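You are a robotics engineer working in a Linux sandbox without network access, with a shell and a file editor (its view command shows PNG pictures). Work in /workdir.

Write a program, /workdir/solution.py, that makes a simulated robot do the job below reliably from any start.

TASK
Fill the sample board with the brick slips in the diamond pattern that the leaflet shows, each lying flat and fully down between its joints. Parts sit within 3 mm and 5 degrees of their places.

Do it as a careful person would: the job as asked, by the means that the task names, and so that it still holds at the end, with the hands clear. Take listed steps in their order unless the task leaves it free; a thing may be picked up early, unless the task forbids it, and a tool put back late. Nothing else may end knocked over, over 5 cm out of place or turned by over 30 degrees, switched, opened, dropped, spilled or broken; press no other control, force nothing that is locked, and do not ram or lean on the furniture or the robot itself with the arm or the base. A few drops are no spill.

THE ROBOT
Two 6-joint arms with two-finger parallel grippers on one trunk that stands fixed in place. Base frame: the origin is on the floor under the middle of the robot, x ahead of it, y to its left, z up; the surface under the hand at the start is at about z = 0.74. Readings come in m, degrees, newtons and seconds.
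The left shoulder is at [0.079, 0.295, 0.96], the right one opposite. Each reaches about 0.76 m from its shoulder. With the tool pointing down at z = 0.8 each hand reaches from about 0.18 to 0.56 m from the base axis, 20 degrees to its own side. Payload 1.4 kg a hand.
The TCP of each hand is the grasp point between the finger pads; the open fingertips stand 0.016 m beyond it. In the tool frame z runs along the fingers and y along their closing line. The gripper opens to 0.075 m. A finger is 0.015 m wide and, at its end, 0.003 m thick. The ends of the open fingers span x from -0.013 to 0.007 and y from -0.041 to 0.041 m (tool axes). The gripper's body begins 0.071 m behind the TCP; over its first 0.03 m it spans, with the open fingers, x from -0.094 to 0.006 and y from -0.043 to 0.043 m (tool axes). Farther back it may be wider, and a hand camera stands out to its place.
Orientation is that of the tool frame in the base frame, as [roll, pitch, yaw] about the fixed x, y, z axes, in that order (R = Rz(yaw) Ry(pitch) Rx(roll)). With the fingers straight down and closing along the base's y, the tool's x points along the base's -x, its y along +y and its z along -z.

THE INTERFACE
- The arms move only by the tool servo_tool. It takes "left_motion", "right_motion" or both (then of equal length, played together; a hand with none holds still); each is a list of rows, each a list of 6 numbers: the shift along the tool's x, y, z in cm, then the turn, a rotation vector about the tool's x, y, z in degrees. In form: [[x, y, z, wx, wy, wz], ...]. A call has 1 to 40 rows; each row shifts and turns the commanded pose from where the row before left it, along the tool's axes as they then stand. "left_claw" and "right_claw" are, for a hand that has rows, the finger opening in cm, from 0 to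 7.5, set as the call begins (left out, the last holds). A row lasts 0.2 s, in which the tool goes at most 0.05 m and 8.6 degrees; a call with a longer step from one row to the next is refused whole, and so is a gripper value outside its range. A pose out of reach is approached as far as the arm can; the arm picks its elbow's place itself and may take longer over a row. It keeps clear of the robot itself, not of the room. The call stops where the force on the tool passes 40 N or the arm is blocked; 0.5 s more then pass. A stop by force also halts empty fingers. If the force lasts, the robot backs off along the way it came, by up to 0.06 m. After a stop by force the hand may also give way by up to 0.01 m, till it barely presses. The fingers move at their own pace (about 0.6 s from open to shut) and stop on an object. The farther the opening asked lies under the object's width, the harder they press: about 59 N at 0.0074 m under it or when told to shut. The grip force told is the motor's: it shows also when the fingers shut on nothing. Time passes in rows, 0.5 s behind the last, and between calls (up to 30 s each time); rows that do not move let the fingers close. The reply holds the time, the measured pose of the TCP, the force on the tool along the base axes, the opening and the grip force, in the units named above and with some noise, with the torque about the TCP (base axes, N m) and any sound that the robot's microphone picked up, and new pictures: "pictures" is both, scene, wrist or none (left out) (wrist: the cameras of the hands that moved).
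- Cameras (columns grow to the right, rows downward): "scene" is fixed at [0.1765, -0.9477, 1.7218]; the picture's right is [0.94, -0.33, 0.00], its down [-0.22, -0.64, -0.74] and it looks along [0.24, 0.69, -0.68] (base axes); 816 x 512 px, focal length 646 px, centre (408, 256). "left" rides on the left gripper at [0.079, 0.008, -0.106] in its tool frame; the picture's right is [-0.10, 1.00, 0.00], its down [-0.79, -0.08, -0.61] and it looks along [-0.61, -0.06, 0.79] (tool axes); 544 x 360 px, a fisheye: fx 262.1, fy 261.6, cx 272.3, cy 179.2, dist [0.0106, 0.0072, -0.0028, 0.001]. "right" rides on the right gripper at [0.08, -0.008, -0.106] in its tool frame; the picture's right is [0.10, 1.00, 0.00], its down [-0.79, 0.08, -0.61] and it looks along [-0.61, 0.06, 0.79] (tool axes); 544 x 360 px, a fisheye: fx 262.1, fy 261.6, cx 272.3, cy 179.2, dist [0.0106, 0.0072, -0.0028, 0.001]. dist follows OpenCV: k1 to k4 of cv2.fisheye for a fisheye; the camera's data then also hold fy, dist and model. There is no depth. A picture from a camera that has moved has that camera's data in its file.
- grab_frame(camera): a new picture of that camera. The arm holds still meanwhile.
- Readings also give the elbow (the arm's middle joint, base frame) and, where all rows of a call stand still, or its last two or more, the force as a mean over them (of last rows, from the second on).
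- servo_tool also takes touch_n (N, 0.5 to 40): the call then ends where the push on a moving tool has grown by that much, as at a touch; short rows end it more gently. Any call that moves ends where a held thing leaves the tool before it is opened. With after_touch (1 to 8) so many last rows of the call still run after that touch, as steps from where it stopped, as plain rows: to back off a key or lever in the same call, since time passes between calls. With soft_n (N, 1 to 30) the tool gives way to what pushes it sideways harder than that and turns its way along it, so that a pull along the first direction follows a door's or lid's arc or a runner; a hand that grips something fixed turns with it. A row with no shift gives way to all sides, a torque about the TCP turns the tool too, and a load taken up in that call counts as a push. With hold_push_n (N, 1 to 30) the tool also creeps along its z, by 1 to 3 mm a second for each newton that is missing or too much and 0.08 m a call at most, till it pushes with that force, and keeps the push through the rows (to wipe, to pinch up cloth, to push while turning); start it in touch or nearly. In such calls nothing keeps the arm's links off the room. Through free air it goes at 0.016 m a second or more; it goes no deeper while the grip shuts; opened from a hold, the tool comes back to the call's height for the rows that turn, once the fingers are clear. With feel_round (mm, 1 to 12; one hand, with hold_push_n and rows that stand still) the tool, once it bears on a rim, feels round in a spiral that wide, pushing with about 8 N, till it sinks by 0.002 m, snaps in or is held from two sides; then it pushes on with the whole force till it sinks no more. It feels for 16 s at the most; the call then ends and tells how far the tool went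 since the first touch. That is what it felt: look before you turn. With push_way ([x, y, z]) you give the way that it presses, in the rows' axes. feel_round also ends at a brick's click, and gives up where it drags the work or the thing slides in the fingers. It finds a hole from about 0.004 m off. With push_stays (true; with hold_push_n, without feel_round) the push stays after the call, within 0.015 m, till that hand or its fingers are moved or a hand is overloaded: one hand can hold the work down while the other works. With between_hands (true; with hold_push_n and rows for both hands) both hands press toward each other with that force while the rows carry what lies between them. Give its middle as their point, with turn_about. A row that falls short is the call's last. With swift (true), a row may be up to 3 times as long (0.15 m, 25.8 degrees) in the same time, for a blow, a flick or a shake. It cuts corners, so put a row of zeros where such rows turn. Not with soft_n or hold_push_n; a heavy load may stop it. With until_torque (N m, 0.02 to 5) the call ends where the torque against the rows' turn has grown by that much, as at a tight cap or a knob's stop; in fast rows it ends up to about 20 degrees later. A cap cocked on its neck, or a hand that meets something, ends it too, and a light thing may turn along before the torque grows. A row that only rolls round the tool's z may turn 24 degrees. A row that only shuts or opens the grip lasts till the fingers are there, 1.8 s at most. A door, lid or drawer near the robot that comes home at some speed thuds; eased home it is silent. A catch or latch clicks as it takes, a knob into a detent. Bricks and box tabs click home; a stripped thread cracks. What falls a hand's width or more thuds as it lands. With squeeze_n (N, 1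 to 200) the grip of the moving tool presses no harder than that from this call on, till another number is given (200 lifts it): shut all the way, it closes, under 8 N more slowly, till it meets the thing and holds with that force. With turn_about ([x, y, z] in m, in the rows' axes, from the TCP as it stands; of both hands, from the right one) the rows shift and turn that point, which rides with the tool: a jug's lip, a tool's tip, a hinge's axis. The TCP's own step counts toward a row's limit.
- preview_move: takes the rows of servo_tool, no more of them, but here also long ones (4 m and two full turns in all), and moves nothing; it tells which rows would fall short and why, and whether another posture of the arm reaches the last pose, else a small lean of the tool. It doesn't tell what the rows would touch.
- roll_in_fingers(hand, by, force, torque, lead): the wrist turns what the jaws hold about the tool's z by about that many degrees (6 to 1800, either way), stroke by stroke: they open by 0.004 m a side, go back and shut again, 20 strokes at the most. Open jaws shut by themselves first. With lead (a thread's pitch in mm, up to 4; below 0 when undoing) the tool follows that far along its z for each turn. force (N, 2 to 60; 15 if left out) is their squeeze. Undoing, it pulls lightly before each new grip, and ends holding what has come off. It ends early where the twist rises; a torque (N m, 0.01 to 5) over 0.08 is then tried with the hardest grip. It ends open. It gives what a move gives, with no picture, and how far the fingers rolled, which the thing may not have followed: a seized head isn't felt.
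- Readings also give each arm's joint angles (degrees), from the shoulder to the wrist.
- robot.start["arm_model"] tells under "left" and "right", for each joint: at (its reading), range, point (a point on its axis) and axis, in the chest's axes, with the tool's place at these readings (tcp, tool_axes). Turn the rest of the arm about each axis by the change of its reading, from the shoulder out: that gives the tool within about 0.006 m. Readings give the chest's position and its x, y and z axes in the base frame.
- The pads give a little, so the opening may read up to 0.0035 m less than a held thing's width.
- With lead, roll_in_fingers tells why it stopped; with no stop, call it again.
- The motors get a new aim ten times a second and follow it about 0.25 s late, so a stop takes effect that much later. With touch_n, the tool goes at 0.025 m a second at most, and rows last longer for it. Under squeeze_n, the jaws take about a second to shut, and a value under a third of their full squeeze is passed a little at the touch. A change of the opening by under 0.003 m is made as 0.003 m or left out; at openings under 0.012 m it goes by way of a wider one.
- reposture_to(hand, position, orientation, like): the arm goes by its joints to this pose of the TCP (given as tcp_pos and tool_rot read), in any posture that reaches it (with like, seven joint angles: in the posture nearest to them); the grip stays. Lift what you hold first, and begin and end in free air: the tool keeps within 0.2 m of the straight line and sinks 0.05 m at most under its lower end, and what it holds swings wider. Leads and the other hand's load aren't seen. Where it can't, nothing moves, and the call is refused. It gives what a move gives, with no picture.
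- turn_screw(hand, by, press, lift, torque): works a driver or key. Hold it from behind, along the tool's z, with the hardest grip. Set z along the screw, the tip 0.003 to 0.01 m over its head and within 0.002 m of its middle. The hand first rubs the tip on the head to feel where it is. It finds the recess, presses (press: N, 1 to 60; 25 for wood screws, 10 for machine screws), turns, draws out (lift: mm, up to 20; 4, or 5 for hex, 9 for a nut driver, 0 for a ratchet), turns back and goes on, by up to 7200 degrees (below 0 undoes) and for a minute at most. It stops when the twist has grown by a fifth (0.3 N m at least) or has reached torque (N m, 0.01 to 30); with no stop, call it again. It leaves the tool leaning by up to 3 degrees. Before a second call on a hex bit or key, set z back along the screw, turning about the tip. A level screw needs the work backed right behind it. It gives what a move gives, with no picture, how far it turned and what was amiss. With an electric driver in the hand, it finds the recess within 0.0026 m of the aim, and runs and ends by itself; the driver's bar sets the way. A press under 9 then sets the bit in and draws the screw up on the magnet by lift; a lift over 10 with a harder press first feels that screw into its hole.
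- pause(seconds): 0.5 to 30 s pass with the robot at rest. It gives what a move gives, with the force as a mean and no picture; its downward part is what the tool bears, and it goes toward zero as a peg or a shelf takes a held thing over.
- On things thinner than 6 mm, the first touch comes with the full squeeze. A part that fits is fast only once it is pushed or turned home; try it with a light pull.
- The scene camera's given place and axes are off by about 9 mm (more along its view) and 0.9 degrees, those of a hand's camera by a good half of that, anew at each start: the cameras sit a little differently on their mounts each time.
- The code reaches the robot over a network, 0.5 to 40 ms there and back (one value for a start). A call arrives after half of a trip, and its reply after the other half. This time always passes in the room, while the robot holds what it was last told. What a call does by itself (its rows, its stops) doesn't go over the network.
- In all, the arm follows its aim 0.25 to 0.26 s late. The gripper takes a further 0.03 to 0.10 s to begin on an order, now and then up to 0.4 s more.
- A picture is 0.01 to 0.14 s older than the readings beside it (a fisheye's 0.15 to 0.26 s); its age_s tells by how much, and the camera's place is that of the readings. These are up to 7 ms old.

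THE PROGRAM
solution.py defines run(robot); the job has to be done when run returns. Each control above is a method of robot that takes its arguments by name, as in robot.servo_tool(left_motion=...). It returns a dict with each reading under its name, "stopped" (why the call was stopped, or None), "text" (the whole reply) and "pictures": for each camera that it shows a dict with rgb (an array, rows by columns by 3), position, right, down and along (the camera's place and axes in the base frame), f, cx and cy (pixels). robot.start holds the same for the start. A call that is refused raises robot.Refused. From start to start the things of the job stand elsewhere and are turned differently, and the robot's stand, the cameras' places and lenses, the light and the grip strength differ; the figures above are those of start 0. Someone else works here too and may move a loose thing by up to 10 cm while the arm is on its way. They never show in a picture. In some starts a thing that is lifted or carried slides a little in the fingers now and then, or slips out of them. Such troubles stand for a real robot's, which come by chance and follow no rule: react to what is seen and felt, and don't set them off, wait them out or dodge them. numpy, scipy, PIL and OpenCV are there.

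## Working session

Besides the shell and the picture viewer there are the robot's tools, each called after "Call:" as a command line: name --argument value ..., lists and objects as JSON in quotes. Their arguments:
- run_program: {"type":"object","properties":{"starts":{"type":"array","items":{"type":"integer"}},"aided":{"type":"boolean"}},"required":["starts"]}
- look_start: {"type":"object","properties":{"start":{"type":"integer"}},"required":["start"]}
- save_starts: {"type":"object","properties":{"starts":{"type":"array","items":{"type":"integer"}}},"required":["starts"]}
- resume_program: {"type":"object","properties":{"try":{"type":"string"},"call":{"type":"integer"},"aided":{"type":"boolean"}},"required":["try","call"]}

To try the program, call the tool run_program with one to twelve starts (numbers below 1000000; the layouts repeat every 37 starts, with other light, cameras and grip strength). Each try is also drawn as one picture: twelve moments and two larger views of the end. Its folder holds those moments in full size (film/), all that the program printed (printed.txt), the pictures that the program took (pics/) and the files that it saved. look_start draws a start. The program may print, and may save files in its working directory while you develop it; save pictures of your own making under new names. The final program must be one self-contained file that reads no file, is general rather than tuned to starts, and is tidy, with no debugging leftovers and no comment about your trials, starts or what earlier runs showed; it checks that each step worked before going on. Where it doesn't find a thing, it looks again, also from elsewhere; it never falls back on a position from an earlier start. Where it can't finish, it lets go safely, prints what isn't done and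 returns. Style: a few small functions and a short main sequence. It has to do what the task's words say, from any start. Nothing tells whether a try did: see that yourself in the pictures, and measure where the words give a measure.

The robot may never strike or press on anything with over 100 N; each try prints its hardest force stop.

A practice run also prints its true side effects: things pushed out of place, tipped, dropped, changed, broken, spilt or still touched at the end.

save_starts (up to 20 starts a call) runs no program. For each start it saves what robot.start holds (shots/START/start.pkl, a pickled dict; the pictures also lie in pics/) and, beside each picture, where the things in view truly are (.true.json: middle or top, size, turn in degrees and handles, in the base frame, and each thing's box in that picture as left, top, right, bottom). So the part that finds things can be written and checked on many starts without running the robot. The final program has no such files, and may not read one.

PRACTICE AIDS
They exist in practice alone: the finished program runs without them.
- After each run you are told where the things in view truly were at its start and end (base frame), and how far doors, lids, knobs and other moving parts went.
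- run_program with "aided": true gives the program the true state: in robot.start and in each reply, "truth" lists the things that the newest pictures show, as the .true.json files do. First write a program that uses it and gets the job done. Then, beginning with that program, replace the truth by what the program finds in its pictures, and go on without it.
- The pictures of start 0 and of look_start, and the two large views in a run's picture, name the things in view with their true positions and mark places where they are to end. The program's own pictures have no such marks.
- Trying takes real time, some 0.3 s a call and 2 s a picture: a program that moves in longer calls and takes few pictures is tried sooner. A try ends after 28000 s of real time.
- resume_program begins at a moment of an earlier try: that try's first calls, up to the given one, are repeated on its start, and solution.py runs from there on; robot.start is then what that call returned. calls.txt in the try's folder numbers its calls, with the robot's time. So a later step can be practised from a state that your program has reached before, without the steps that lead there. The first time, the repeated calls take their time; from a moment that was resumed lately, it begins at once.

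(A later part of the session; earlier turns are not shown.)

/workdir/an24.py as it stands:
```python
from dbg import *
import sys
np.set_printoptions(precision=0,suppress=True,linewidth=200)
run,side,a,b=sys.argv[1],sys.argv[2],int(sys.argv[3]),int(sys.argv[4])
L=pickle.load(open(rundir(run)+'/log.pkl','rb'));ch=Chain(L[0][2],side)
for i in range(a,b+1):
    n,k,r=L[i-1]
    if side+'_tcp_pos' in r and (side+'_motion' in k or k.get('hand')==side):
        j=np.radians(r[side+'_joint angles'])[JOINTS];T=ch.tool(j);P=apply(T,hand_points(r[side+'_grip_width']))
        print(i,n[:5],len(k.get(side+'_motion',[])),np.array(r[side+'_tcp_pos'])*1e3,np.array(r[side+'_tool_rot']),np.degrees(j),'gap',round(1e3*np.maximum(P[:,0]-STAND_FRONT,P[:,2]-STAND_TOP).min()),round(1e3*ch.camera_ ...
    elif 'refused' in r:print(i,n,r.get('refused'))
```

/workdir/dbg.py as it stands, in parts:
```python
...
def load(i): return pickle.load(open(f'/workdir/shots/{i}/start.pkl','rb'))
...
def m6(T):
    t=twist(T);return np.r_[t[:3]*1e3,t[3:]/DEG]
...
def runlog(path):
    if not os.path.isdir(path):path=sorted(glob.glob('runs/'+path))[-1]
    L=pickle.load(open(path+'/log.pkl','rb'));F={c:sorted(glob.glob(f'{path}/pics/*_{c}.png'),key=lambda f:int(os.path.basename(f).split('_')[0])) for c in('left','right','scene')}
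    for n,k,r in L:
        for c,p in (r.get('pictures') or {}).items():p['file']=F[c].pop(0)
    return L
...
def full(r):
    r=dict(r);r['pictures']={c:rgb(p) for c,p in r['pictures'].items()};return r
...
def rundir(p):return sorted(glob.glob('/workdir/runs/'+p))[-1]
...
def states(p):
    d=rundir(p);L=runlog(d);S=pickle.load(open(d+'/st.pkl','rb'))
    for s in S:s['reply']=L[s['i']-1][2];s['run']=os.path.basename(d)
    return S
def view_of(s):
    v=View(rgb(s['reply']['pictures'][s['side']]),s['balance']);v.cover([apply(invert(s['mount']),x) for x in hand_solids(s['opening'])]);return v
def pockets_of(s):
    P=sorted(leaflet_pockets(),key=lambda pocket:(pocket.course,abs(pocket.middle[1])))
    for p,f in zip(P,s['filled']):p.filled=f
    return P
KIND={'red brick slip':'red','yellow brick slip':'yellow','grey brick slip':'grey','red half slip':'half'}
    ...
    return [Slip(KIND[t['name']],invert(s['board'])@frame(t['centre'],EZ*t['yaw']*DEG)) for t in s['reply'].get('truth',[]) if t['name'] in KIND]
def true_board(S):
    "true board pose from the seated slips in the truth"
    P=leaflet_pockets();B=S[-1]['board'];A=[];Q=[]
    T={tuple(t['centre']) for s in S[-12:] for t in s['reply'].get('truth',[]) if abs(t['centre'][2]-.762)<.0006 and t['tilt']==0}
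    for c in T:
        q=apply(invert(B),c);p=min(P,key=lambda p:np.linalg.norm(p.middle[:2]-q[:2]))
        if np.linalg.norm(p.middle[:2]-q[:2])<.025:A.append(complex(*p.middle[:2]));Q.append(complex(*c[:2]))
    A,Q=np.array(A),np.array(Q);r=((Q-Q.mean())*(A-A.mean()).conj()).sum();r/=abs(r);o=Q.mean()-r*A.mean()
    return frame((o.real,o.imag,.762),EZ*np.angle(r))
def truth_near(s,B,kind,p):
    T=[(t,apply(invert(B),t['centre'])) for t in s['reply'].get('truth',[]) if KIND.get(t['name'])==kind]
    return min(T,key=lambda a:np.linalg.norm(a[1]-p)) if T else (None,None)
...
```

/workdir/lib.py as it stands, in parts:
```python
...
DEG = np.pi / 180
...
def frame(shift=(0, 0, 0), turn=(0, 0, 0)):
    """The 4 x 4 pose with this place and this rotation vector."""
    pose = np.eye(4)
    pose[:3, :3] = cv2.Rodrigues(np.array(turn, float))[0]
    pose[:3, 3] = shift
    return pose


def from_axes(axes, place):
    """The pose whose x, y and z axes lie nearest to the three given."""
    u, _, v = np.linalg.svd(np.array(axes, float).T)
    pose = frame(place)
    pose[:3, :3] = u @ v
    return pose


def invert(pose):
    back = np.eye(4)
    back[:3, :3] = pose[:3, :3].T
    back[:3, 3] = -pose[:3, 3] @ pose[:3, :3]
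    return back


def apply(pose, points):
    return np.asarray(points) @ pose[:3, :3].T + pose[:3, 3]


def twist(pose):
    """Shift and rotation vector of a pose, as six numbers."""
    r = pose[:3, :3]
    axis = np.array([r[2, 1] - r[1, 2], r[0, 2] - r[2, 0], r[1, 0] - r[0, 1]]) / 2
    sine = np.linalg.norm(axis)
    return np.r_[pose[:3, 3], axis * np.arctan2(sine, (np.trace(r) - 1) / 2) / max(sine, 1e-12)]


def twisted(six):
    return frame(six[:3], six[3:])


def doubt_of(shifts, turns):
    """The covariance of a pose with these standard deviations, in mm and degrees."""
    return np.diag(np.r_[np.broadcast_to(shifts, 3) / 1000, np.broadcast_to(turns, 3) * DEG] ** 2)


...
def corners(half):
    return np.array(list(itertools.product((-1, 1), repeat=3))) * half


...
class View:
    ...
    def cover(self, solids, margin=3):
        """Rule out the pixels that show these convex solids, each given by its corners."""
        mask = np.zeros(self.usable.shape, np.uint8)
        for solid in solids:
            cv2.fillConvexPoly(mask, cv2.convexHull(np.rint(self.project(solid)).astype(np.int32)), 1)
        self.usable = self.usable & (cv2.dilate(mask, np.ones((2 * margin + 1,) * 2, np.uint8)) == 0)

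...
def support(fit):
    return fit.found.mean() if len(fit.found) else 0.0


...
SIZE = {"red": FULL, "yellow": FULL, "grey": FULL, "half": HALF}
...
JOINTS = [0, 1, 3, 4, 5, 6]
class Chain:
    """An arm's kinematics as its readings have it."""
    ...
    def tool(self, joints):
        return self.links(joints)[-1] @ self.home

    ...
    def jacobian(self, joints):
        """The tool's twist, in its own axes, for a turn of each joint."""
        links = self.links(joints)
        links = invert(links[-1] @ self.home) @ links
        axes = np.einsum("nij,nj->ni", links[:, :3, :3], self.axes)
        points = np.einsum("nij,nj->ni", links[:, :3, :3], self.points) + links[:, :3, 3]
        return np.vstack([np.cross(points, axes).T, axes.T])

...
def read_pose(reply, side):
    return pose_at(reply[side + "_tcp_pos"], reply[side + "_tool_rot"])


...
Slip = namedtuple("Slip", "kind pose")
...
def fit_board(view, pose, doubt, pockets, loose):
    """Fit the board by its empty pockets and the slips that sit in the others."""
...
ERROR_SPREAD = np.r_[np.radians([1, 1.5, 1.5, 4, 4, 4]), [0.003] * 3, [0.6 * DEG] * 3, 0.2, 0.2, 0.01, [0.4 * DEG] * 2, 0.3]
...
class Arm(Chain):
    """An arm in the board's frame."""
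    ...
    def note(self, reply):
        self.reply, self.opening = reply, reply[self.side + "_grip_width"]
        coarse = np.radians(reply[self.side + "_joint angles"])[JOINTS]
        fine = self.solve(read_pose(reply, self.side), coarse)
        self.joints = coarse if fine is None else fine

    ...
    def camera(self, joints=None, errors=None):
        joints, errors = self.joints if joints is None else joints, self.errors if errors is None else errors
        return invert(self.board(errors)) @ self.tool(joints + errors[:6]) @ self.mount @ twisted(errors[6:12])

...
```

View /workdir/v/a.png

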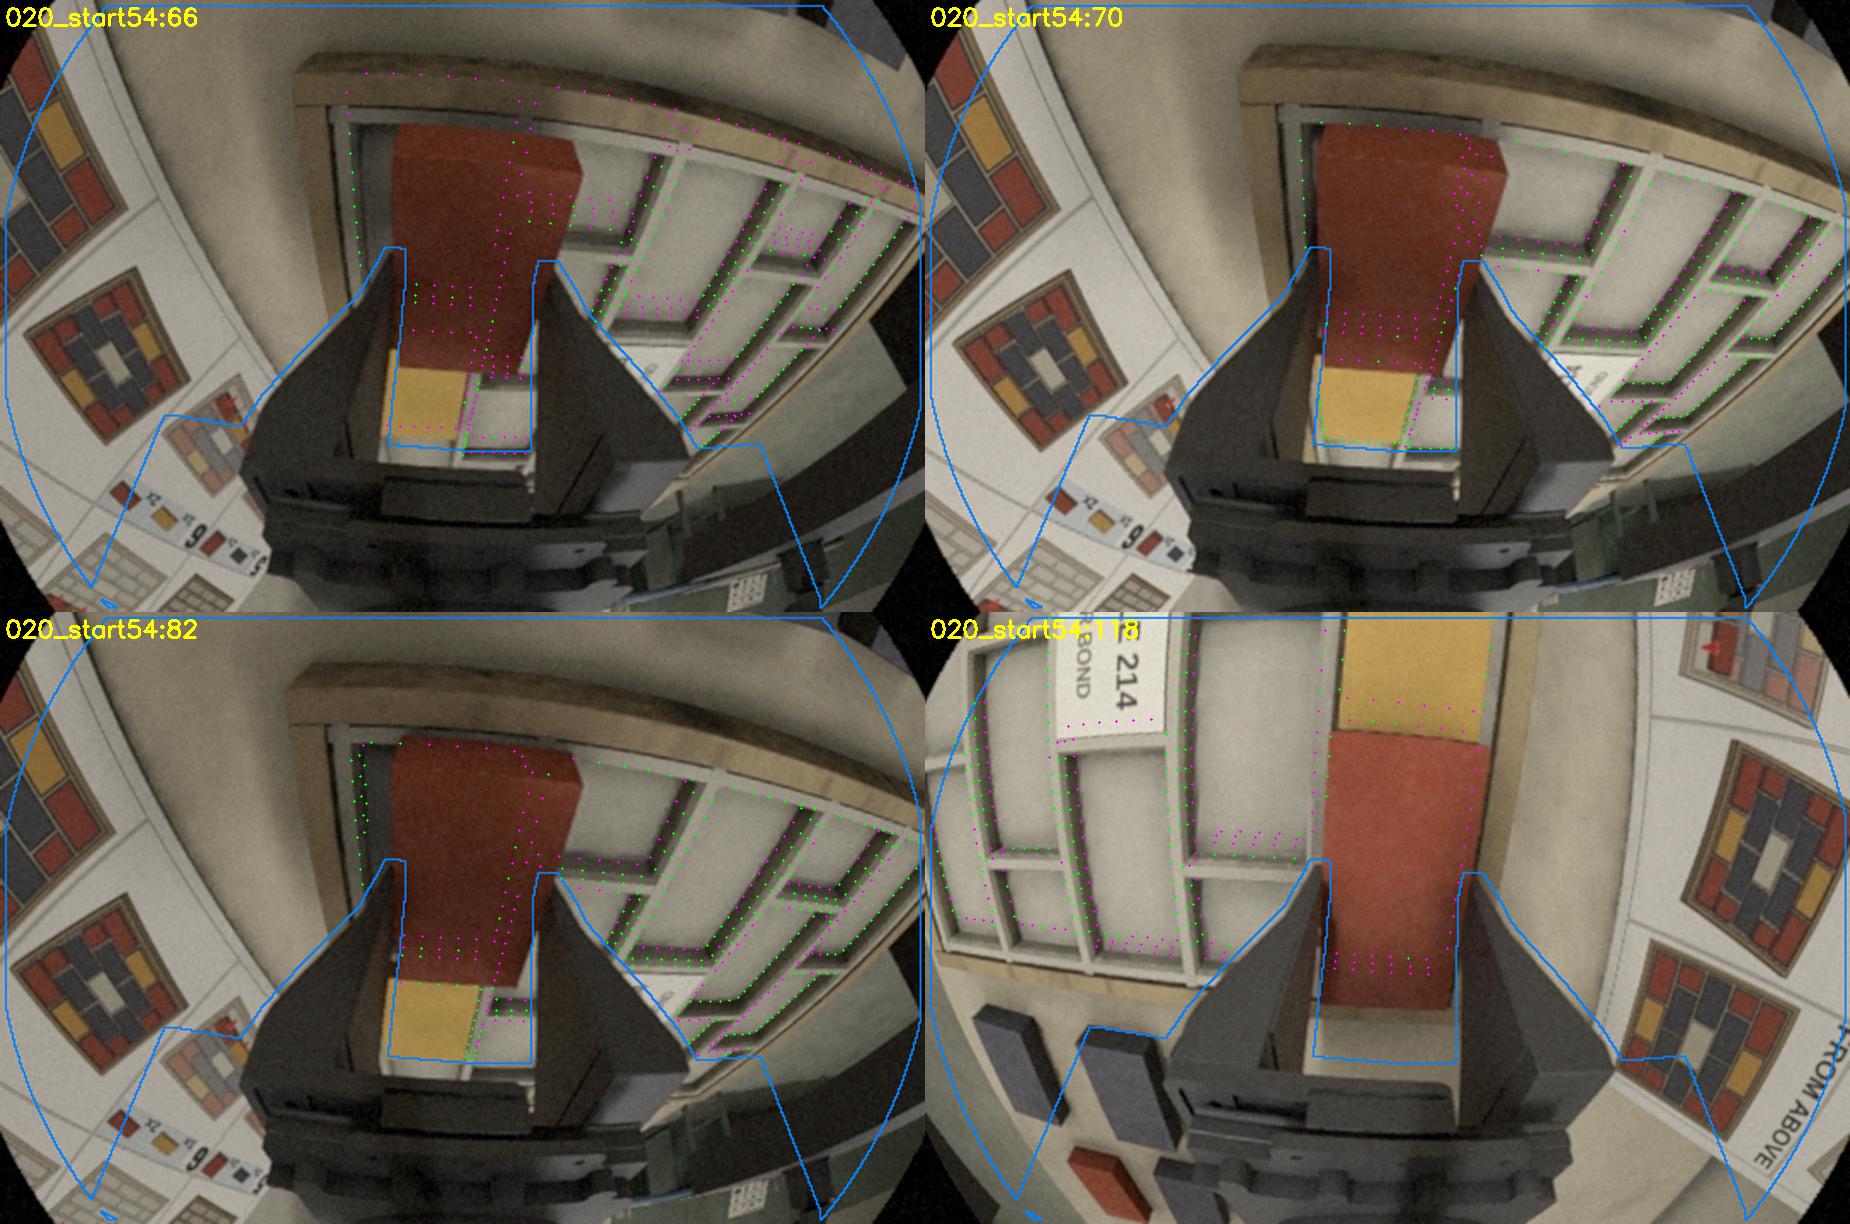

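```bash
cd /workdir && python an24.py 020_start54 right 56 73; python - <<'E'
import json,glob
for i in range(20):
    T={}
    for f in glob.glob(f'/workdir/shots/{i}/pics/*.true.json'):
        d=json.load(open(f));d=d if isinstance(d,list) else d.get('things',d)
        for t in d:
            if 'slip' not in t['name']:T[t['name']]={k:v for k,v in t.items() if k not in('name','box')}
    if T:print(i,T)
E
cat > solution.py <<'E'
def run(robot):
    for c in('scene','left','right'):
        print([t for t in robot.grab_frame(camera=c).get('truth',[]) if 'slip' not in t['name']])
E
sed -n 78,80p runs/020_start54/calls.txt
```

```text
56 servo 27 [ 566. -194.  820.] [172.  10.  87.] [ 11.  55.  59.  60. 101. 103.] gap 316 367 66 [-5. -0. -0.]  
58 servo 3 [ 567. -195.  801.] [173.  10.  88.] [ 11.  58.  58.  59. 102. 102.] gap 319 368 66 [-3. -0. -0.]  
59 servo 3 [ 568. -194.  793.] [173.  11.  88.] [ 11.  58.  60.  57. 102. 102.] gap 319 371 66 [-0. -1. -0.]  
60 servo 3 [ 569. -194.  794.] [172.  10.  88.] [ 11.  58.  60.  57. 102. 102.] gap 320 371 66 [-2. -1.  0.]  
61 servo 5 [ 568. -194.  773.] [173.  10.  88.] [ 11.  60.  61.  54. 102. 102.] gap 320 376 66 [-1.  0.  0.]  
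62 servo 3 [ 569. -194.  773.] [173.  10.  88.] [ 11.  60.  61.  54. 102. 102.] gap 321 375 50 [-2. -1.  1.]  
63 servo 9 [ 565. -194.  815.] [174.  10.  88.] [ 11.  57.  57.  62. 102. 102.] gap 319 363 50 [ 0.  0. -3.]  
65 servo 39 [545. -52. 825.] [-172.   14.  -89.] [ 29.  64.  41.  61.  81. -61.] gap 297 293 50 [-6. -3. -2.]  
67 servo 4 [552. -50. 814.] [-172.   15.  -89.] [ 28.  66.  40.  60.  81. -61.] gap 305 297 50 [-5. -2. -2.]  
68 servo 4 [547. -55. 807.] [-174.   15.  -90.] [ 28.  66.  42.  59.  80. -61.] gap 302 299 50 [-0.  1. -2.]  
69 servo 4 [547. -53. 799.] [-174.   15.  -89.] [ 28.  66.  43.  58.  80. -61.] gap 302 302 50 [ 6.  2. -2.]  
71 servo 3 [562. -43. 818.] [-171.   16.  -89.] [ 28.  69.  33.  62.  80. -61.] gap 313 293 50 [-6. -3. -1.]  
72 servo 5 [554. -47. 802.] [-173.   15.  -89.] [ 28.  71.  34.  63.  80. -61.] gap 309 291 50 [-4. -2.  2.]  
73 servo 3 [552. -48. 797.] [-174.   15.  -89.] [ 28.  71.  33.  63.  80. -61.] gap 308 290 50 [4. 1. 6.]  
78 143.1 s servo_tool
79 144.3 s servo_tool
80 145.2 s servo_tool
```

Call:
resume_program --try "020_start54" --call 79 --aided true

```text
start 54: the program ran to its end; ended at 144 s after 3 calls; force stops 0; side effects: bond slip0 is still touched; picture: runs/021_start54/film.png
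truly, at the start (base frame, m): red brick slip middle [0.563, -0.201, 0.75], turned -90.0 degrees; yellow brick slip middle [0.384, 0.448, 0.75], turned -81.0 degrees; red brick slip middle [0.313, -0.385, 0.75], turned -88.0 degrees; red half slip middle [0.576, -0.33, 0.75], turned -69.0 degrees; grey brick slip middle [0.398, 0.321, 0.75], turned -95.0 degrees; grey brick slip middle [0.387, -0.227, 0.75], turned -90.0 degrees; red half slip middle [0.677, 0.417, 0.75], turned -60.0 degrees; grey brick slip middle [0.403, -0.369, 0.75], turned -92.0 degrees; grey brick slip middle [0.462, -0.221, 0.75], turned -82.0 degrees; red half slip middle [0.49, -0.354, 0.75], turned -86.0 degrees; grey brick slip middle [0.569, 0.325, 0.75], turned -95.0 degrees; grey brick slip middle [0.286, -0.228, 0.75], turned -93.0 degrees; red half slip middle [0.53, 0.443, 0.75], turned -96.0 degrees; red brick slip middle [0.479, 0.313, 0.75], turned -89.0 degrees; yellow brick slip middle [0.308, 0.307, 0.75], turned -91.0 degrees; red brick slip middle [0.287, 0.448, 0.75], turned -83.0 degrees
truly, at the end (base frame, m): red brick slip middle [0.531, -0.066, 0.774], turned 90.0 degrees; yellow brick slip middle [0.546, 0.05, 0.762], turned 90.0 degrees; red brick slip middle [0.313, -0.385, 0.75], turned -88.0 degrees; red half slip middle [0.576, -0.33, 0.75], turned -69.0 degrees; grey brick slip middle [0.398, 0.321, 0.75], turned -95.0 degrees; grey brick slip middle [0.387, -0.227, 0.75], turned -90.0 degrees; red half slip middle [0.677, 0.417, 0.75], turned -60.0 degrees; grey brick slip middle [0.403, -0.369, 0.75], turned -92.0 degrees; grey brick slip middle [0.462, -0.221, 0.75], turned -82.0 degrees; red half slip middle [0.49, -0.354, 0.75], turned -86.0 degrees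; grey brick slip middle [0.569, 0.325, 0.75], turned -95.0 degrees; grey brick slip middle [0.286, -0.228, 0.75], turned -93.0 degrees; red half slip middle [0.53, 0.443, 0.75], turned -96.0 degrees; red brick slip middle [0.479, 0.313, 0.75], turned -89.0 degrees; yellow brick slip middle [0.308, 0.307, 0.75], turned -91.0 degrees; red brick slip middle [0.287, 0.448, 0.75], turned -83.0 degrees
[]
[]
[]
```

```bash
cd /workdir && ls runs/021_start54/pics runs/021_start54/film; python - <<'E'
import cv2,glob,numpy as np
f=sorted(glob.glob('/workdir/runs/021_start54/pics/*scene.png'))[-1];im=cv2.imread(f)
g=sorted(glob.glob('/workdir/runs/021_start54/pics/*left.png'))[-1];il=cv2.imread(g)
a=cv2.resize(im[20:330,230:680],None,fx=2.4,fy=2.4,interpolation=cv2.INTER_CUBIC);a=(255*(a/255)**.7).astype(np.uint8)
cv2.imwrite('/workdir/v/a.png',a)
E
```

```text
runs/021_start54/film:
00_0s.png
01_15s.png
02_28s.png
03_43s.png
04_57s.png
05_71s.png
06_79s.png
07_91s.png
08_109s.png
09_127s.png
10_142s.png
11_144s.png

runs/021_start54/pics:
100_scene.json
100_scene.png
101_left.json
101_left.png
102_right.json
102_right.png
```

View /workdir/v/a.png

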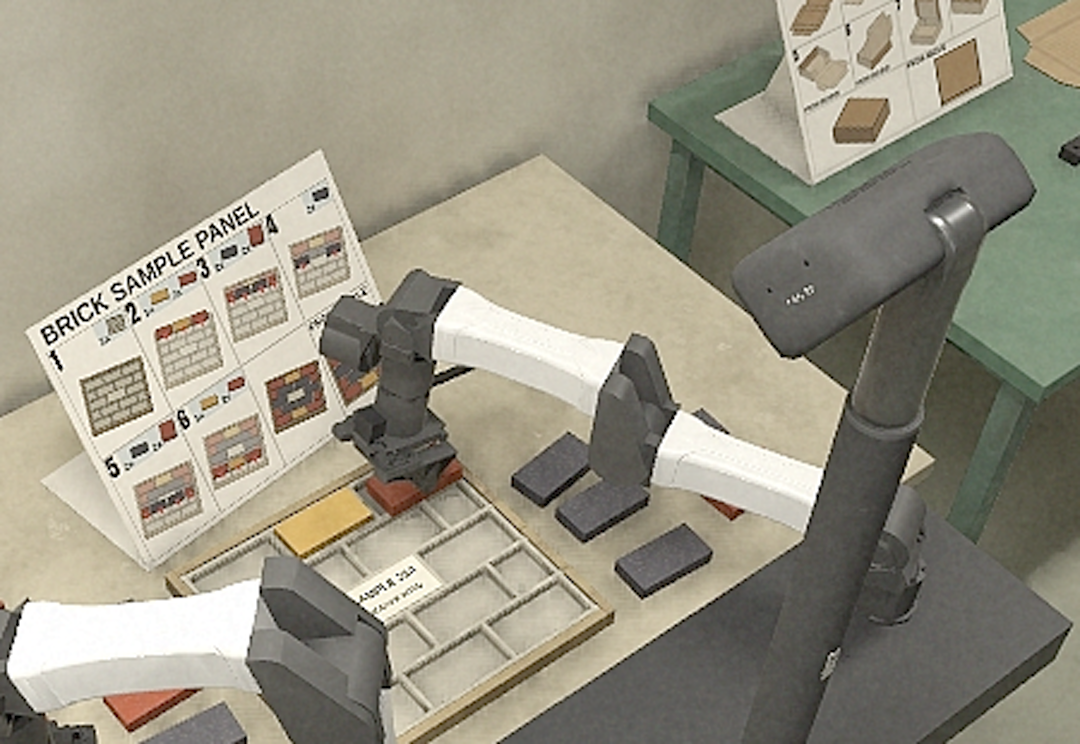

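```bash
cd /workdir && cat > an26.py <<'E'
from dbg import *
import sys
np.set_printoptions(precision=1,suppress=True,linewidth=200)
run=sys.argv[1];S=states(run);L=runlog(rundir(run));B=true_board(S);print(m6(B))
class R:start=full(L[0][2])
A={s:Arm(R,s) for s in('left','right')}
for s in S:
    if not int(sys.argv[2])<=s['i']<=int(sys.argv[3]) or s['side']!=sys.argv[4]:continue
    a=A[s['side']];a.mount=s['mount'];last=[r for n,k,r in L[:s['i']] if s['side']+'_tcp_pos' in r][-1];a.note(last)
    v=view_of(s);P=pockets_of(s)
    if s['held']:v.cover([apply(invert(a.mount)@s['held'][1],corners(SIZE[s['held'][0]]))])
    T=[t for t in s['reply'].get('truth',[]) if s['held'] and KIND.get(t['name'])==s['held'][0]]
    pred=apply(B@s['cam0']@invert(a.mount),s['held'][1][:3,3]) if s['held'] else None
    best=None
    for dq in (-6,-3,0,3,6):
        a.errors=s['errors'].copy();c0=a.camera();a.errors[3]+=dq*DEG;g=s['cam0']@invert(c0)@a.camera()
        F=fit_board(v,invert(g),doubt_of(4,1.5),P,[Slip(*x) for x in s['loose']])
        if best is None or F.found.sum()>best[0].found.sum():best=F,dq
    F=best[0];cam=B@invert(F.pose);read=a.tool(a.joints)@a.mount;d=twist(invert(a.tool(a.joints))@cam@invert(a.mount))
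    dj=np.linalg.lstsq(np.vstack([a.jacobian(a.joints)*np.r_[[1000]*3,[100]*3][:,None],np.eye(6)*30]),np.r_[d*np.r_[[1000]*3,[100]*3],np.zeros(6)],rcond=None)[0]
    print(s['i'],s['who'][:4],best[1],'%.2f'%support(F),len(F.found),np.degrees(a.joints).round(),'joint err',np.degrees(dj),'tcp off',m6(invert(a.mount)@np.eye(4)@a.mount@invert(s['cam0']@invert(a.mount))@invert(F.pose)@invert(a.mount)),'' if not T else (min((np.array(t['centre'])-pred for t in T),key=np.linalg.norm))*1e3)
E
python an26.py 020_start54 0 125 right
```

```text
[366.6  91.4 762.    0.    0.    1.6]
8 find 0 0.90 300 [43. 50. 54. 69. 91. 44.] joint err [ 6.1 -0.4  1.6  5.   0.6  3.6] tcp off [ 2.1 -0.1 -0.   0.9 -0.3 -0.2] 
10 find 0 0.93 228 [ 34.  37.  79.  59.  90. -45.] joint err [ 6.4 -0.8  2.4  4.9 -0.4  3.9] tcp off [-2.3  0.8  1.7 -0.6 -0.1 -0. ] 
12 scan -3 0.85 27 [ 25.  -1. 119.  64. 106. -63.] joint err [ 7.3 -2.9  6.4  2.  -3.   6.8] tcp off [-3.9  4.3 14.8  1.8 -2.9  2.6] 
14 scan -6 0.56 18 [ 16.  22.  91.  64. 107. -72.] joint err [ 8.5 -1.2  1.1  1.6  0.2  4.4] tcp off [-13.8 -28.5 -12.3   6.8  -0.8   0.4] 
16 scan -6 0.00 4 [ 15.  25.  90.  49. 112. -74.] joint err [ 6.6 -1.6  3.5  0.8 -0.3  4.3] tcp off [ -6.6 -21.3   0.2   5.4  -1.6   2.2] 
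57 scan -6 0.00 8 [ 11.  55.  59.  61. 101. 103.] joint err [ 6.2 -1.6  4.5  0.4  0.3  3.6] tcp off [ 5.6 24.9 -2.4 -5.7  1.4  1.2] 
64 rega -6 0.00 10 [ 11.  57.  57.  62. 102. 102.] joint err [ 6.1 -1.6  4.5  0.4  0.2  3.7] tcp off [ 5.2 25.  -2.3 -5.7  1.3  1.3] [ 47.1 -47.6  -2.9]
66 rega 3 0.75 341 [ 28.  64.  41.  61.  81. -61.] joint err [ 5.5 -1.8  7.1  5.1 -0.4  3.3] tcp off [12.6 13.2 10.6 -2.   1.   0.6] [ 45.3 -53.8  -6.5]
70 rega 3 0.71 354 [ 28.  67.  42.  59.  80. -61.] joint err [ 5.5 -2.8  6.1  4.4 -0.3  3.3] tcp off [ 5.1  4.4 -3.1  0.3 -0.1  0.1] [ 48.9 -51.9  -1.4]
78 rega 3 0.74 353 [ 28.  70.  32.  65.  80. -61.] joint err [ 5.3 -3.4  9.2  5.8 -0.3  3.2] tcp off [11.  14.6  7.9 -1.3  0.8  0.5] [ 40.7 -53.8  -8.6]
82 rega 0 0.71 343 [ 28.  71.  35.  64.  80. -61.] joint err [ 5.5 -4.   8.   4.  -0.3  3.1] tcp off [ 1.4  2.4 -3.2  1.5 -0.7 -0.3] [ 52.6 -46.5   4.8]
85 rega 0 0.72 337 [ 28.  71.  33.  65.  80. -61.] joint err [ 5.4 -3.6  8.8  5.2 -0.3  3.2] tcp off [ 6.7  8.6  6.6 -1.3  0.4  0.7] [ 45.8 -50.   -5.8]
86 rega -3 0.74 336 [ 28.  71.  33.  65.  80. -61.] joint err [ 5.4 -3.6  8.8  5.1 -0.3  3.2] tcp off [ 0.4  0.2 -0.5  0.3 -0.2  0.1] [ 54.5 -45.2   2.2]
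88 conf 0 0.61 367 [ 28.  71.  34.  64.  80. -61.] joint err [ 5.5 -3.5  8.5  5.  -0.4  3.3] tcp off [-1.3 -0.8 -0.4  0.1 -0.2  0.1] 
91 scan 0 0.64 133 [ 12.  45.  71.  53.  74. 103.] joint err [ 4.3 -2.2  6.2  4.5  0.3  1.7] tcp off [-1.5 -1.2  4.2  0.2  0.3  0.3] 
93 scan -6 0.54 114 [ 7. 46. 61. 62. 73. 98.] joint err [ 6.  -7.8 13.3 -4.1  1.7  1.4] tcp off [17.9  8.5 -7.6 -9.9  0.6 -3. ] 
95 scan 0 0.53 62 [ 1. 51. 55. 65. 72. 92.] joint err [ 3.6 -3.6  7.5  5.1  1.2  0.4] tcp off [-2.   3.1 -3.3  0.1 -0.5 -0.1] 
97 scan 6 0.06 32 [-3. 26. 88. 44. 72. 87.] joint err [ 3.9 -3.   4.2 11.5  1.   0.7] tcp off [  2.9 -15.7   0.3   5.9   0.4   0.9] 
99 scan -6 0.00 0 [-15.  -3. 150.  18. 111.  72.] joint err [ 3.8 -3.3  2.   3.7  0.7  1.4] tcp off [-8.1 24.  -0.1 -5.3 -1.8  2.2] 
101 scan -6 0.00 0 [ 12.  -2. 147.  31. 108. -76.] joint err [ 8.5 -2.6  1.7  4.1 -1.1  6. ] tcp off [ -5.5 -22.3   0.2   5.6  -1.4   1.8] 
103 scan -3 0.91 22 [ 16.  43.  80.  43. 112.  77.] joint err [ 5.2  0.1  4.3  3.  -0.2  2.9] tcp off [ 6.3 11.2 10.8 -1.8  1.   0.7] 
105 scan 0 0.82 22 [ 2. 57. 60. 61. 79. 65.] joint err [ 3.6 -3.   8.1  3.2  0.4  0.8] tcp off [-4.5  0.8 -0.4 -0.6 -0.  -0.1] 
112 rega 0 0.79 24 [ 1. 56. 61. 61. 79. 64.] joint err [ 3.9 -3.1  8.2  3.3  0.5  0.9] tcp off [-1.5  1.1 -0.4 -0.5 -0.1 -0.2] [ 51.4 -27.3  -3.8]
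114 rega -3 0.82 267 [ 20.  55.  62.  51.  79. 111.] joint err [ 6.  -1.6  4.7  4.7  1.   3.4] tcp off [11.2  2.3  1.5  0.  -0.1  0.3] [ 57.1 -34.4   3.3]
118 rega 0 0.77 275 [ 20.  55.  65.  47.  79. 111.] joint err [ 6.1 -1.7  4.6  4.6  1.2  3.3] tcp off [12.  -0.2 -0.4 -0.3 -0.3 -0.3] [ 55.3 -33.8   5.4]
124 rega 3 0.84 281 [ 20.  55.  64.  49.  79. 111.] joint err [ 5.9 -1.4  4.6  4.6  1.   3.5] tcp off [ 9.9  0.   2.4  0.1 -0.3  0.1] [ 55.3 -34.9   2.9]
```

```bash
cd /workdir && python - <<'E'
s=open('dbg.py').read()
s=s[:s.index('def true_board')]+'''def true_board(S):
    "true board pose from the seated slips in the truth"
    T={}
    for s in S[-14:]:
        for t in s['reply'].get('truth',[]):
            if abs(t['centre'][2]-.762)<.0006 and t['tilt']==0:T[tuple(np.round(t['centre'][:2],2))]=t['centre']
    C=np.array(list(T.values()));c=(C.max(0)+C.min(0))/2
    return frame((round((c[0]-.025)/.05)*.05+.025,round(c[1]/.05)*.05,.762))
'''+s[s.index('def truth_near'):]
open('dbg.py','w').write(s)
E
python an26.py 020_start54 0 125 right | awk '$4>0.65 || NR==1' | cut -c1-170
```

```text
[425.  50. 762.   0.   0.   0.]
8 find 0 0.90 300 [43. 50. 54. 69. 91. 44.] joint err [-1.9  1.9 -2.5  5.4  0.2 -2.2] tcp off [ 2.1 -0.1 -0.   0.9 -0.3 -0.2] 
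10 find 0 0.93 228 [ 34.  37.  79.  59.  90. -45.] joint err [-2.   2.9 -3.6  5.8 -0.7 -2.6] tcp off [-2.3  0.8  1.7 -0.6 -0.1 -0. ] 
12 scan -3 0.85 27 [ 25.  -1. 119.  64. 106. -63.] joint err [-4.3  2.6  1.3 -1.5 -1.8 -3.1] tcp off [-3.9  4.3 14.8  1.8 -2.9  2.6] 
66 rega 3 0.75 341 [ 28.  64.  41.  61.  81. -61.] joint err [-1.4  2.7 -1.   5.6 -1.2 -1.5] tcp off [12.6 13.2 10.6 -2.   1.   0.6] [-10.1  -9.   -6.5]
70 rega 3 0.71 354 [ 28.  67.  42.  59.  80. -61.] joint err [-1.4  1.7 -2.3  5.1 -1.1 -1.5] tcp off [ 5.1  4.4 -3.1  0.3 -0.1  0.1] [-6.5 -7.1 -1.4]
78 rega 3 0.74 353 [ 28.  70.  32.  65.  80. -61.] joint err [-1.5  0.5  2.   5.2 -1.1 -1.4] tcp off [11.  14.6  7.9 -1.3  0.8  0.5] [-14.7  -8.9  -8.6]
82 rega 0 0.71 343 [ 28.  71.  35.  64.  80. -61.] joint err [-1.4  0.   0.3  4.  -0.9 -1.6] tcp off [ 1.4  2.4 -3.2  1.5 -0.7 -0.3] [-2.6 -1.9  4.8]
85 rega 0 0.72 337 [ 28.  71.  33.  65.  80. -61.] joint err [-1.4  0.3  1.5  4.7 -1.  -1.5] tcp off [ 6.7  8.6  6.6 -1.3  0.4  0.7] [-9.5 -5.4 -5.8]
86 rega -3 0.74 336 [ 28.  71.  33.  65.  80. -61.] joint err [-1.4  0.3  1.5  4.7 -1.  -1.5] tcp off [ 0.4  0.2 -0.5  0.3 -0.2  0.1] [-0.6 -0.8  2.2]
103 scan -3 0.91 22 [ 16.  43.  80.  43. 112.  77.] joint err [-1.7  6.  -5.4  2.8 -1.1 -2.6] tcp off [ 6.3 11.2 10.8 -1.8  1.   0.7] 
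105 scan 0 0.82 22 [ 2. 57. 60. 61. 79. 65.] joint err [-1.9  4.4 -6.   6.2  0.4 -1.4] tcp off [-4.5  0.8 -0.4 -0.6 -0.  -0.1] 
112 rega 0 0.79 24 [ 1. 56. 61. 61. 79. 64.] joint err [-1.5  4.4 -6.1  6.4  0.5 -1.2] tcp off [-1.5  1.1 -0.4 -0.5 -0.1 -0.2] [ 0.8 17.  -3.8]
114 rega -3 0.82 267 [ 20.  55.  62.  51.  79. 111.] joint err [-0.7  4.4 -5.7  6.8  0.3 -0.1] tcp off [11.2  2.3  1.5  0.  -0.1  0.3] [ 1.9 10.4  3.3]
118 rega 0 0.77 275 [ 20.  55.  65.  47.  79. 111.] joint err [-0.6  4.1 -5.7  6.9  0.5 -0.2] tcp off [12.  -0.2 -0.4 -0.3 -0.3 -0.3] [-0.  11.1  5.4]
124 rega 3 0.84 281 [ 20.  55.  64.  49.  79. 111.] joint err [-0.8  4.4 -5.7  6.9  0.3 -0.1] tcp off [ 9.9  0.   2.4  0.1 -0.3  0.1] [-0.1 10.   2.9]
```

```bash
cd /workdir && cat > an27.py <<'E'
"true camera poses of all good views, by wide fits; saved per run"
from dbg import *
import sys
from multiprocessing import Pool
def one(run):
    S=states(run);L=runlog(rundir(run));B=true_board(S)
    class R:start=full(L[0][2])
    A={s:Arm(R,s) for s in('left','right')};out=[]
    for s in S:
        a=A[s['side']];a.mount=s['mount'];n=[i for i in range(s['i']) if s['side']+'_tcp_pos' in L[i][2]];last=L[n[-1]][2];a.note(last)
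        v=view_of(s);P=pockets_of(s);loose=[Slip(*x) for x in s['loose']]
        if s['held']:v.cover([apply(invert(a.mount)@s['held'][1],corners(SIZE[s['held'][0]]))])
        F=fit_board(v,invert(s['cam']),doubt_of(1,.4),P,loose)
        if len(F.found)>60 and support(F)<.8:F=max([F,fit_board(v,invert(s['cam']),doubt_of(9,2),P,loose)],key=lambda f:f.found.sum())
        out.append(dict(i=s['i'],side=s['side'],who=s['who'],held=s['held'] and s['held'][0],joints=a.joints,prev=np.radians(L[n[-2]][2][s['side']+'_joint angles'])[JOINTS],fit=F.pose,cov=F.cov,sup=support(F),n=int(F.found.sum()),cam0=s['cam0'],doubt=s['doubt'],mount=a.mount,opening=s['opening'],force=last[s['side']+'_ft_force']))
    pickle.dump((B,L[0][2],out),open(f'v/{run}.pkl','wb'))
if __name__=='__main__':
    with Pool(2) as P:P.map(one,sys.argv[1:],1)
E
time python an27.py 020_start54 020_start37 020_start46 020_start81 018_start47 018_start56 013_start11 013_start10
cat > an28.py <<'E'
from dbg import *
import sys
np.set_printoptions(precision=1,suppress=True,linewidth=200)
for run in sys.argv[1:]:
    B,st,O=pickle.load(open(f'v/{run}.pkl','rb'))
    for side in('right','left'):
        G=[o for o in O if o['side']==side and o['sup']>.7 and o['n']>90]
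        d=[np.linalg.norm((invert(o['fit'])@invert(o['mount']))[:3,3]-(o['cam0']@invert(o['mount']))[:3,3])*1e3 for o in G]
        print(run,side,len(G),'sup',np.percentile([o['sup'] for o in G],[10,50])*100,'tcp innov',np.percentile(d,[50,90]),[(G[k]['i'],round(d[k])) for k in np.argsort(d)[::-1][:5]])
E
python an28.py 020_start54 020_start37 020_start46 020_start81 018_start47 018_start56 013_start11 013_start10
```

```text
020_start54 right 40 sup [71.9 82. ] tcp innov [ 3.4 11.6] [(66, 21), (78, 20), (85, 13), (118, 12), (114, 12)]
020_start54 left 30 sup [78.3 86.6] tcp innov [1.4 2.8] [(41, 5), (22, 4), (493, 3), (268, 3), (434, 3)]
020_start37 right 30 sup [75.9 82. ] tcp innov [1.5 2.6] [(9, 7), (414, 4), (229, 3), (331, 3), (416, 3)]
020_start37 left 30 sup [80.  86.2] tcp innov [1.4 3.7] [(21, 6), (345, 5), (40, 4), (23, 4), (421, 3)]
020_start46 right 31 sup [76.1 84.7] tcp innov [1.3 2.7] [(9, 6), (446, 3), (442, 3), (301, 3), (11, 2)]
020_start46 left 32 sup [78.3 85.1] tcp innov [1.6 3.2] [(58, 5), (63, 4), (48, 4), (46, 3), (103, 3)]
020_start81 right 38 sup [76.1 82.4] tcp innov [1.5 3.3] [(269, 8), (232, 5), (223, 5), (68, 4), (507, 3)]
020_start81 left 39 sup [78.7 85. ] tcp innov [1.5 2.5] [(22, 10), (602, 3), (368, 3), (589, 3), (618, 2)]
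018_start47 right 29 sup [76.7 81.9] tcp innov [1.5 3.2] [(9, 8), (269, 4), (150, 4), (422, 3), (63, 3)]
018_start47 left 29 sup [76.9 84.5] tcp innov [1.4 4.3] [(21, 6), (40, 5), (51, 5), (86, 4), (303, 4)]
018_start56 right 34 sup [73.3 82. ] tcp innov [1.5 2.2] [(220, 4), (285, 4), (233, 3), (303, 2), (270, 2)]
018_start56 left 35 sup [77.3 81.8] tcp innov [1.6 2.9] [(22, 11), (24, 7), (476, 3), (503, 3), (499, 3)]
013_start11 right 31 sup [74.2 82.9] tcp innov [1.6 3.3] [(412, 5), (8, 4), (41, 4), (65, 3), (414, 3)]
013_start11 left 26 sup [74.9 84.5] tcp innov [1.5 2.9] [(90, 6), (383, 5), (23, 3), (276, 3), (358, 3)]
013_start10 right 31 sup [75.3 79.7] tcp innov [2.  3.2] [(9, 6), (286, 5), (77, 4), (64, 3), (277, 3)]
013_start10 left 29 sup [76.7 84.5] tcp innov [1.6 3.2] [(40, 6), (21, 5), (383, 4), (139, 3), (394, 3)]
real	1m38.857s
user	3m12.162s
sys	0m2.426s
```

```bash
cd /workdir && cat > an29.py <<'E'
from dbg import *
import sys
from scipy.optimize import least_squares
np.set_printoptions(precision=1,suppress=True,linewidth=200)
run,side=sys.argv[1:3]
B,st,O=pickle.load(open(f'v/{run}.pkl','rb'));ch=Chain(st,side)
G=[o for o in O if o['side']==side and o['sup']>.7 and o['n']>90];M=G[0]['mount']
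def res(e,o):
    cam=invert(B@twisted(e[12:18]))@ch.tool(o['joints']+e[:6])@M@twisted(e[6:12])
    return (invert(o['fit'])@invert(M))[:3,3]-(cam@invert(M))[:3,3],twist(invert(cam)@invert(o['fit']))[3:]
def f(e,G):return np.r_[np.concatenate([np.r_[r[0]/.001,r[1]/(.3*DEG)] for r in (res(e,o) for o in G)]),e/ERROR_SPREAD]
e=least_squares(f,np.zeros(18),args=(G,),loss='soft_l1').x
print(np.degrees(e[:6]),e[6:9]*1e3,np.degrees(e[9:12]),e[12:15]*1e3,np.degrees(e[15:]))
for o in G[:int(sys.argv[3])]:r=res(e,o);print(o['i'],o['who'][:4],o['held'],o['n'],np.degrees(o['joints']).round(),r[0]*1e3,np.degrees(r[1]),o['force'])
E
python an29.py 020_start54 right 26;  python an29.py 020_start54 left 0; python an29.py 020_start37 right 0; python an29.py 020_start37 left 0; head -12 runs/020_start54/trace.txt | cut -c1-150
```

```text
[ 0.   2.8 -2.2  8.5  0.8 -0.2] [ 0.3 -1.2 -2.8] [-0.9 -0.1 -0.1] [-23.7  -2.8  -3.8] [-1.5  0.7 -0.4]
8 find None 269 [43. 50. 54. 69. 91. 44.] [0.8 0.2 0.8] [0.1 0.4 0.3] [-0.5, 0.4, 1.5]
10 find None 209 [ 34.  37.  79.  59.  90. -45.] [-0.6  2.1 -0.7] [-0.2 -0.1 -0.1] [1.5, 2.0, 0.1]
66 rega red 255 [ 28.  64.  41.  61.  81. -61.] [-11.   -3.4 -10.5] [0.6 1.3 1.5] [-6.1, -3.4, -2.4]
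70 rega red 252 [ 28.  67.  42.  59.  80. -61.] [-2.5  0.9  4.7] [-0.3 -0.3 -0.3] [5.8, 2.1, -1.5]
78 rega red 262 [ 28.  70.  32.  65.  80. -61.] [-16.3  -7.3  -5.7] [0.4 0.6 1. ] [-6.5, -3.3, -1.0]
82 rega red 241 [ 28.  71.  35.  64.  80. -61.] [-4.3 -0.8  7.3] [-0.7 -1.3 -1.5] [3.2, 1.2, -1.7]
85 rega red 243 [ 28.  71.  33.  65.  80. -61.] [-12.7  -5.   -1.3] [ 0. -0.  0.] [0.3, 1.4, 1.1]
86 rega red 250 [ 28.  71.  33.  65.  80. -61.] [-12.7  -4.9  -1.3] [ 0. -0.  0.] [0.3, 1.4, 1.1]
114 rega red 218 [ 20.  55.  62.  51.  79. 111.] [-0.   0.1 -0.9] [-0.  -0.2  0.1] [-2.0, 0.3, -2.4]
118 rega red 212 [ 20.  55.  65.  47.  79. 111.] [-0.1  0.9  1.5] [-0.   0.2  0. ] [-3.1, -1.2, -0.5]
124 rega red 228 [ 20.  55.  64.  49.  79. 111.] [ 0.1 -0.2 -1. ] [ 0.1 -0.2  0.1] [-0.4, 0.4, -2.9]
128 rega red 215 [ 20.  55.  66.  46.  79. 111.] [0.  0.1 1.6] [-0.1  0.2  0.1] [0.2, -0.8, -1.6]
133 rega red 221 [ 20.  54.  64.  48.  79. 111.] [-0.3  0.8 -1.2] [ 0.  -0.2  0. ] [0.8, -0.5, -2.4]
137 rega red 210 [ 20.  55.  65.  46.  79. 111.] [-0.7 -0.  -0. ] [-0.1  0.2  0.1] [3.7, 0.2, -2.3]
143 conf None 173 [ 20.  53.  60.  52.  78. 111.] [ 0.4 -0.9 -1.5] [ 0.2 -0.4  0.3] [0.1, 0.2, -1.3]
156 rega red 280 [ 24.  59.  51.  54.  69. -63.] [-1.1  1.2  1.3] [ 0.1 -0.1  0.2] [-2.4, -0.7, -2.7]
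166 conf None 338 [ 25.  57.  49.  54.  69. -64.] [-2.5  1.7  0.6] [ 0.2  0.  -0.1] [4.1, 1.6, -0.1]
200 rega grey 300 [ 37.  60.  48.  58.  82. -52.] [ 0.8 -0.1  0.3] [-0.1 -0.3 -0. ] [-6.5, -4.1, -3.5]
204 rega grey 291 [ 37.  64.  47.  58.  80. -53.] [-1.  -0.4 -0.1] [ 0.1 -0.1 -0. ] [3.8, 2.7, -1.8]
212 conf None 322 [ 37.  59.  44.  61.  81. -52.] [-1.5  0.6  0.2] [ 0.1  0.1 -0. ] [1.4, 1.8, -0.4]
246 rega half 208 [ 33.  54.  62.  57.  90. -57.] [0.9 1.5 2.2] [-0.2 -0.3 -0.3] [-4.0, -2.5, -0.9]
250 rega half 177 [ 33.  54.  66.  53.  91. -57.] [0.6 2.9 1.9] [-0.1 -0.  -0.4] [0.3, 0.1, -0.8]
256 conf None 229 [ 33.  52.  62.  59.  91. -57.] [ 0.9  2.1 -0.1] [-0.1 -0.1 -0.2] [-0.5, 0.0, -0.5]
290 rega grey 228 [ 40.  44.  80.  50.  90. -49.] [1.6 0.5 0.3] [-0.1 -0.2 -0.1] [-0.6, -0.8, -1.7]
294 rega grey 215 [ 40.  47.  79.  48.  90. -50.] [1.8 0.2 1.3] [-0.1 -0.3 -0.1] [-1.8, -0.9, -0.5]
303 conf None 256 [ 40.  44.  77.  53.  90. -50.] [ 1.2  0.1 -0.3] [-0.2 -0.  -0.1] [-0.5, -0.2, -1.2]
[-0.   1.1  0.4 -2.1  0.  -1.2] [ 0.1 -0.6 -0.9] [-0.7  0.1  0.1] [ 3.1  0.6 -6.3] [0.1 0.9 0.2]
[ 0.   0.7 -0.   0.6 -0.   3.3] [ 0.2 -0.5 -0.7] [-0.5 -0.1 -0. ] [-2.9  3.1 -0.1] [ 0.2  0.7 -0.2]
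[ 0.   1.9 -0.4 -2.7  1.1  2.2] [ 0.3 -0.1 -0.4] [-0.5 -0.1 -0.2] [  9.1   0.4 -10.3] [0.  1.3 0.3]
  6 first True 0.977 258
  8 board 0.903 298 [ 1.6  1.8  0.3  0.9  0.3 -0.2]
 10 board 0.925 227 [ 1.6 -2.8  1.1 -0.2 -0.6 -0. ]
 12 board 0.852 27 [-8.2  1.7 -6.1 -0.1  0.5  0.2]
 12 scan 7 [('half', 67, -408, -12, 0, 0, 95), ('red', -110, -439, -11, 0, 0, 93), ('red', 139, -254, -13, 0, 0, 91), ('grey', 39, -274, -13, 0, 0, 98
 14 board 0.667 15 [ 0.7 -0.5 -0.4 -0.  -0.1  0.1]
 14 scan 8 [('red', -111, -437, -13, 0, 0, 92), ('half', 66, -405, -12, 0, 0, 95), ('half', 152, -381, -13, 0, 0, 111), ('red', 139, -252, -13, 0, 0, 
 16 board 0.000 0 [ 0. -0.  0.  0.  0.  0.]
 16 scan 8 [('half', 70, -404, -12, 0, 0, 95), ('red', -107, -435, -14, 0, 0, 93), ('half', 156, -379, -13, 0, 0, 111), ('grey', -17, -419, -13, 0, 0,
 20 first True 0.973 225
 22 board 0.888 294 [ 2.7 -0.5 -1.6 -0.4  0.2  0.1]
 24 board 0.913 264 [ 2.3  1.8 -1.1  0.3 -0.3 -0.1]
```

```bash
cd /workdir && cat > an30.py <<'E'
from dbg import *
import sys
np.set_printoptions(precision=1,suppress=True,linewidth=200)
for run in sys.argv[1:]:
    L=pickle.load(open(rundir(run)+'/log.pkl','rb'));st=L[0][2];D=[]
    P=lambda p:from_axes([p[k] for k in("right","down","along")],p["position"])
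    M={s:invert(read_pose(st,s))@P(st['pictures'][s]) for s in('left','right')};last=st
    for i,(n,k,r) in enumerate(L,1):
        if 'left_tcp_pos' in r:last=r
        if n=='grab_frame':
            s=k['camera'];d=(P(r['pictures'][s])@invert(M[s]))[:3,3]-read_pose(last,s)[:3,3];D.append((round(np.linalg.norm(d)*1e3,1),i,r['pictures'][s].get('age_s')))
    print(run,np.percentile([d[0] for d in D],[50,90]),sorted(D)[::-1][:6])
L=pickle.load(open(rundir('020_start54')+'/log.pkl','rb'))
for i in(65,77):
    n,k,r=L[i-1];print(i,r['t']-[x[2]['t'] for x in L[:i-1] if 't' in x[2]][-1],len(k['right_motion']),r['text'][:700]);print(np.array(k['right_motion'])[-4:])
E
python an30.py 020_start54 020_start37 020_start81 | cut -c1-330 | grep -v "^left_"
```

```text
020_start54 [0.6 0.9] [(np.float64(5.5), 86, 0.195), (np.float64(1.1), 495, 0.173), (np.float64(1.1), 188, 0.179), (np.float64(1.0), 501, 0.16), (np.float64(1.0), 224, 0.172), (np.float64(1.0), 97, 0.196)]
020_start37 [0.8 1.3] [(np.float64(1.7), 416, 0.218), (np.float64(1.6), 414, 0.209), (np.float64(1.6), 108, 0.206), (np.float64(1.5), 74, 0.226), (np.float64(1.4), 67, 0.203), (np.float64(1.4), 63, 0.232)]
020_start81 [0.5 0.9] [(np.float64(1.2), 581, 0.252), (np.float64(1.2), 379, 0.241), (np.float64(1.1), 476, 0.244), (np.float64(1.1), 472, 0.253), (np.float64(1.1), 126, 0.254), (np.float64(1.0), 368, 0.237)]
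65 8.400000000000006 39 t: 126.9
right_tcp_pos: [0.5446, -0.0525, 0.8247]
right_tool_rot: [-172.5, 13.7, -89.0]
right_ft_force: [-6.1, -3.4, -2.4]
right_ft_torque: [0.03, -0.04, 0.01]
right_grip_width: 0.0496
right_grip_force: 52.0
right_joint angles: [28.5, 64.1, 0.0, 41.4, 61.4, 81.4, -60.7]
right_elbow: [0.2861, -0.1771, 1.0749]
right joints allow a turn about the tool's z of: [20.0, -50.0]
chest position: [-0.0002, -0.0, 0.96]
ches
[[-2.2  0.2  0.5 -0.1 -0.3  0.1]
 [-2.2  0.3  0.5 -0.1 -0.3  0.1]
 [-2.1  0.5  0.5 -0.1 -0.3  0.1]
 [ 0.   0.   0.   0.   0.   0. ]]
77 2.0 7 t: 141.7
right_tcp_pos: [0.5518, -0.0453, 0.813]
right_tool_rot: [-173.3, 14.8, -88.9]
right_ft_force: [-6.5, -3.3, -1.0]
right_ft_torque: [0.03, -0.07, -0.01]
right_grip_width: 0.0496
right_grip_force: 51.8
right_joint angles: [28.3, 69.9, 0.0, 32.7, 64.5, 80.0, -60.8]
right_elbow: [0.2959, -0.1732, 1.0511]
right joints allow a turn about the tool's z of: [10.0, -50.0]
chest position: [-0.0002, -0.0, 0.96]
chest 
[[-0.2 -0.1 -0.7  0.3 -0.2 -0. ]
 [-0.3 -0.2 -0.9  0.3 -0.1 -0.1]
 [-0.3 -0.2 -0.9  0.3 -0.1 -0.1]
 [ 0.   0.   0.   0.   0.   0. ]]
```

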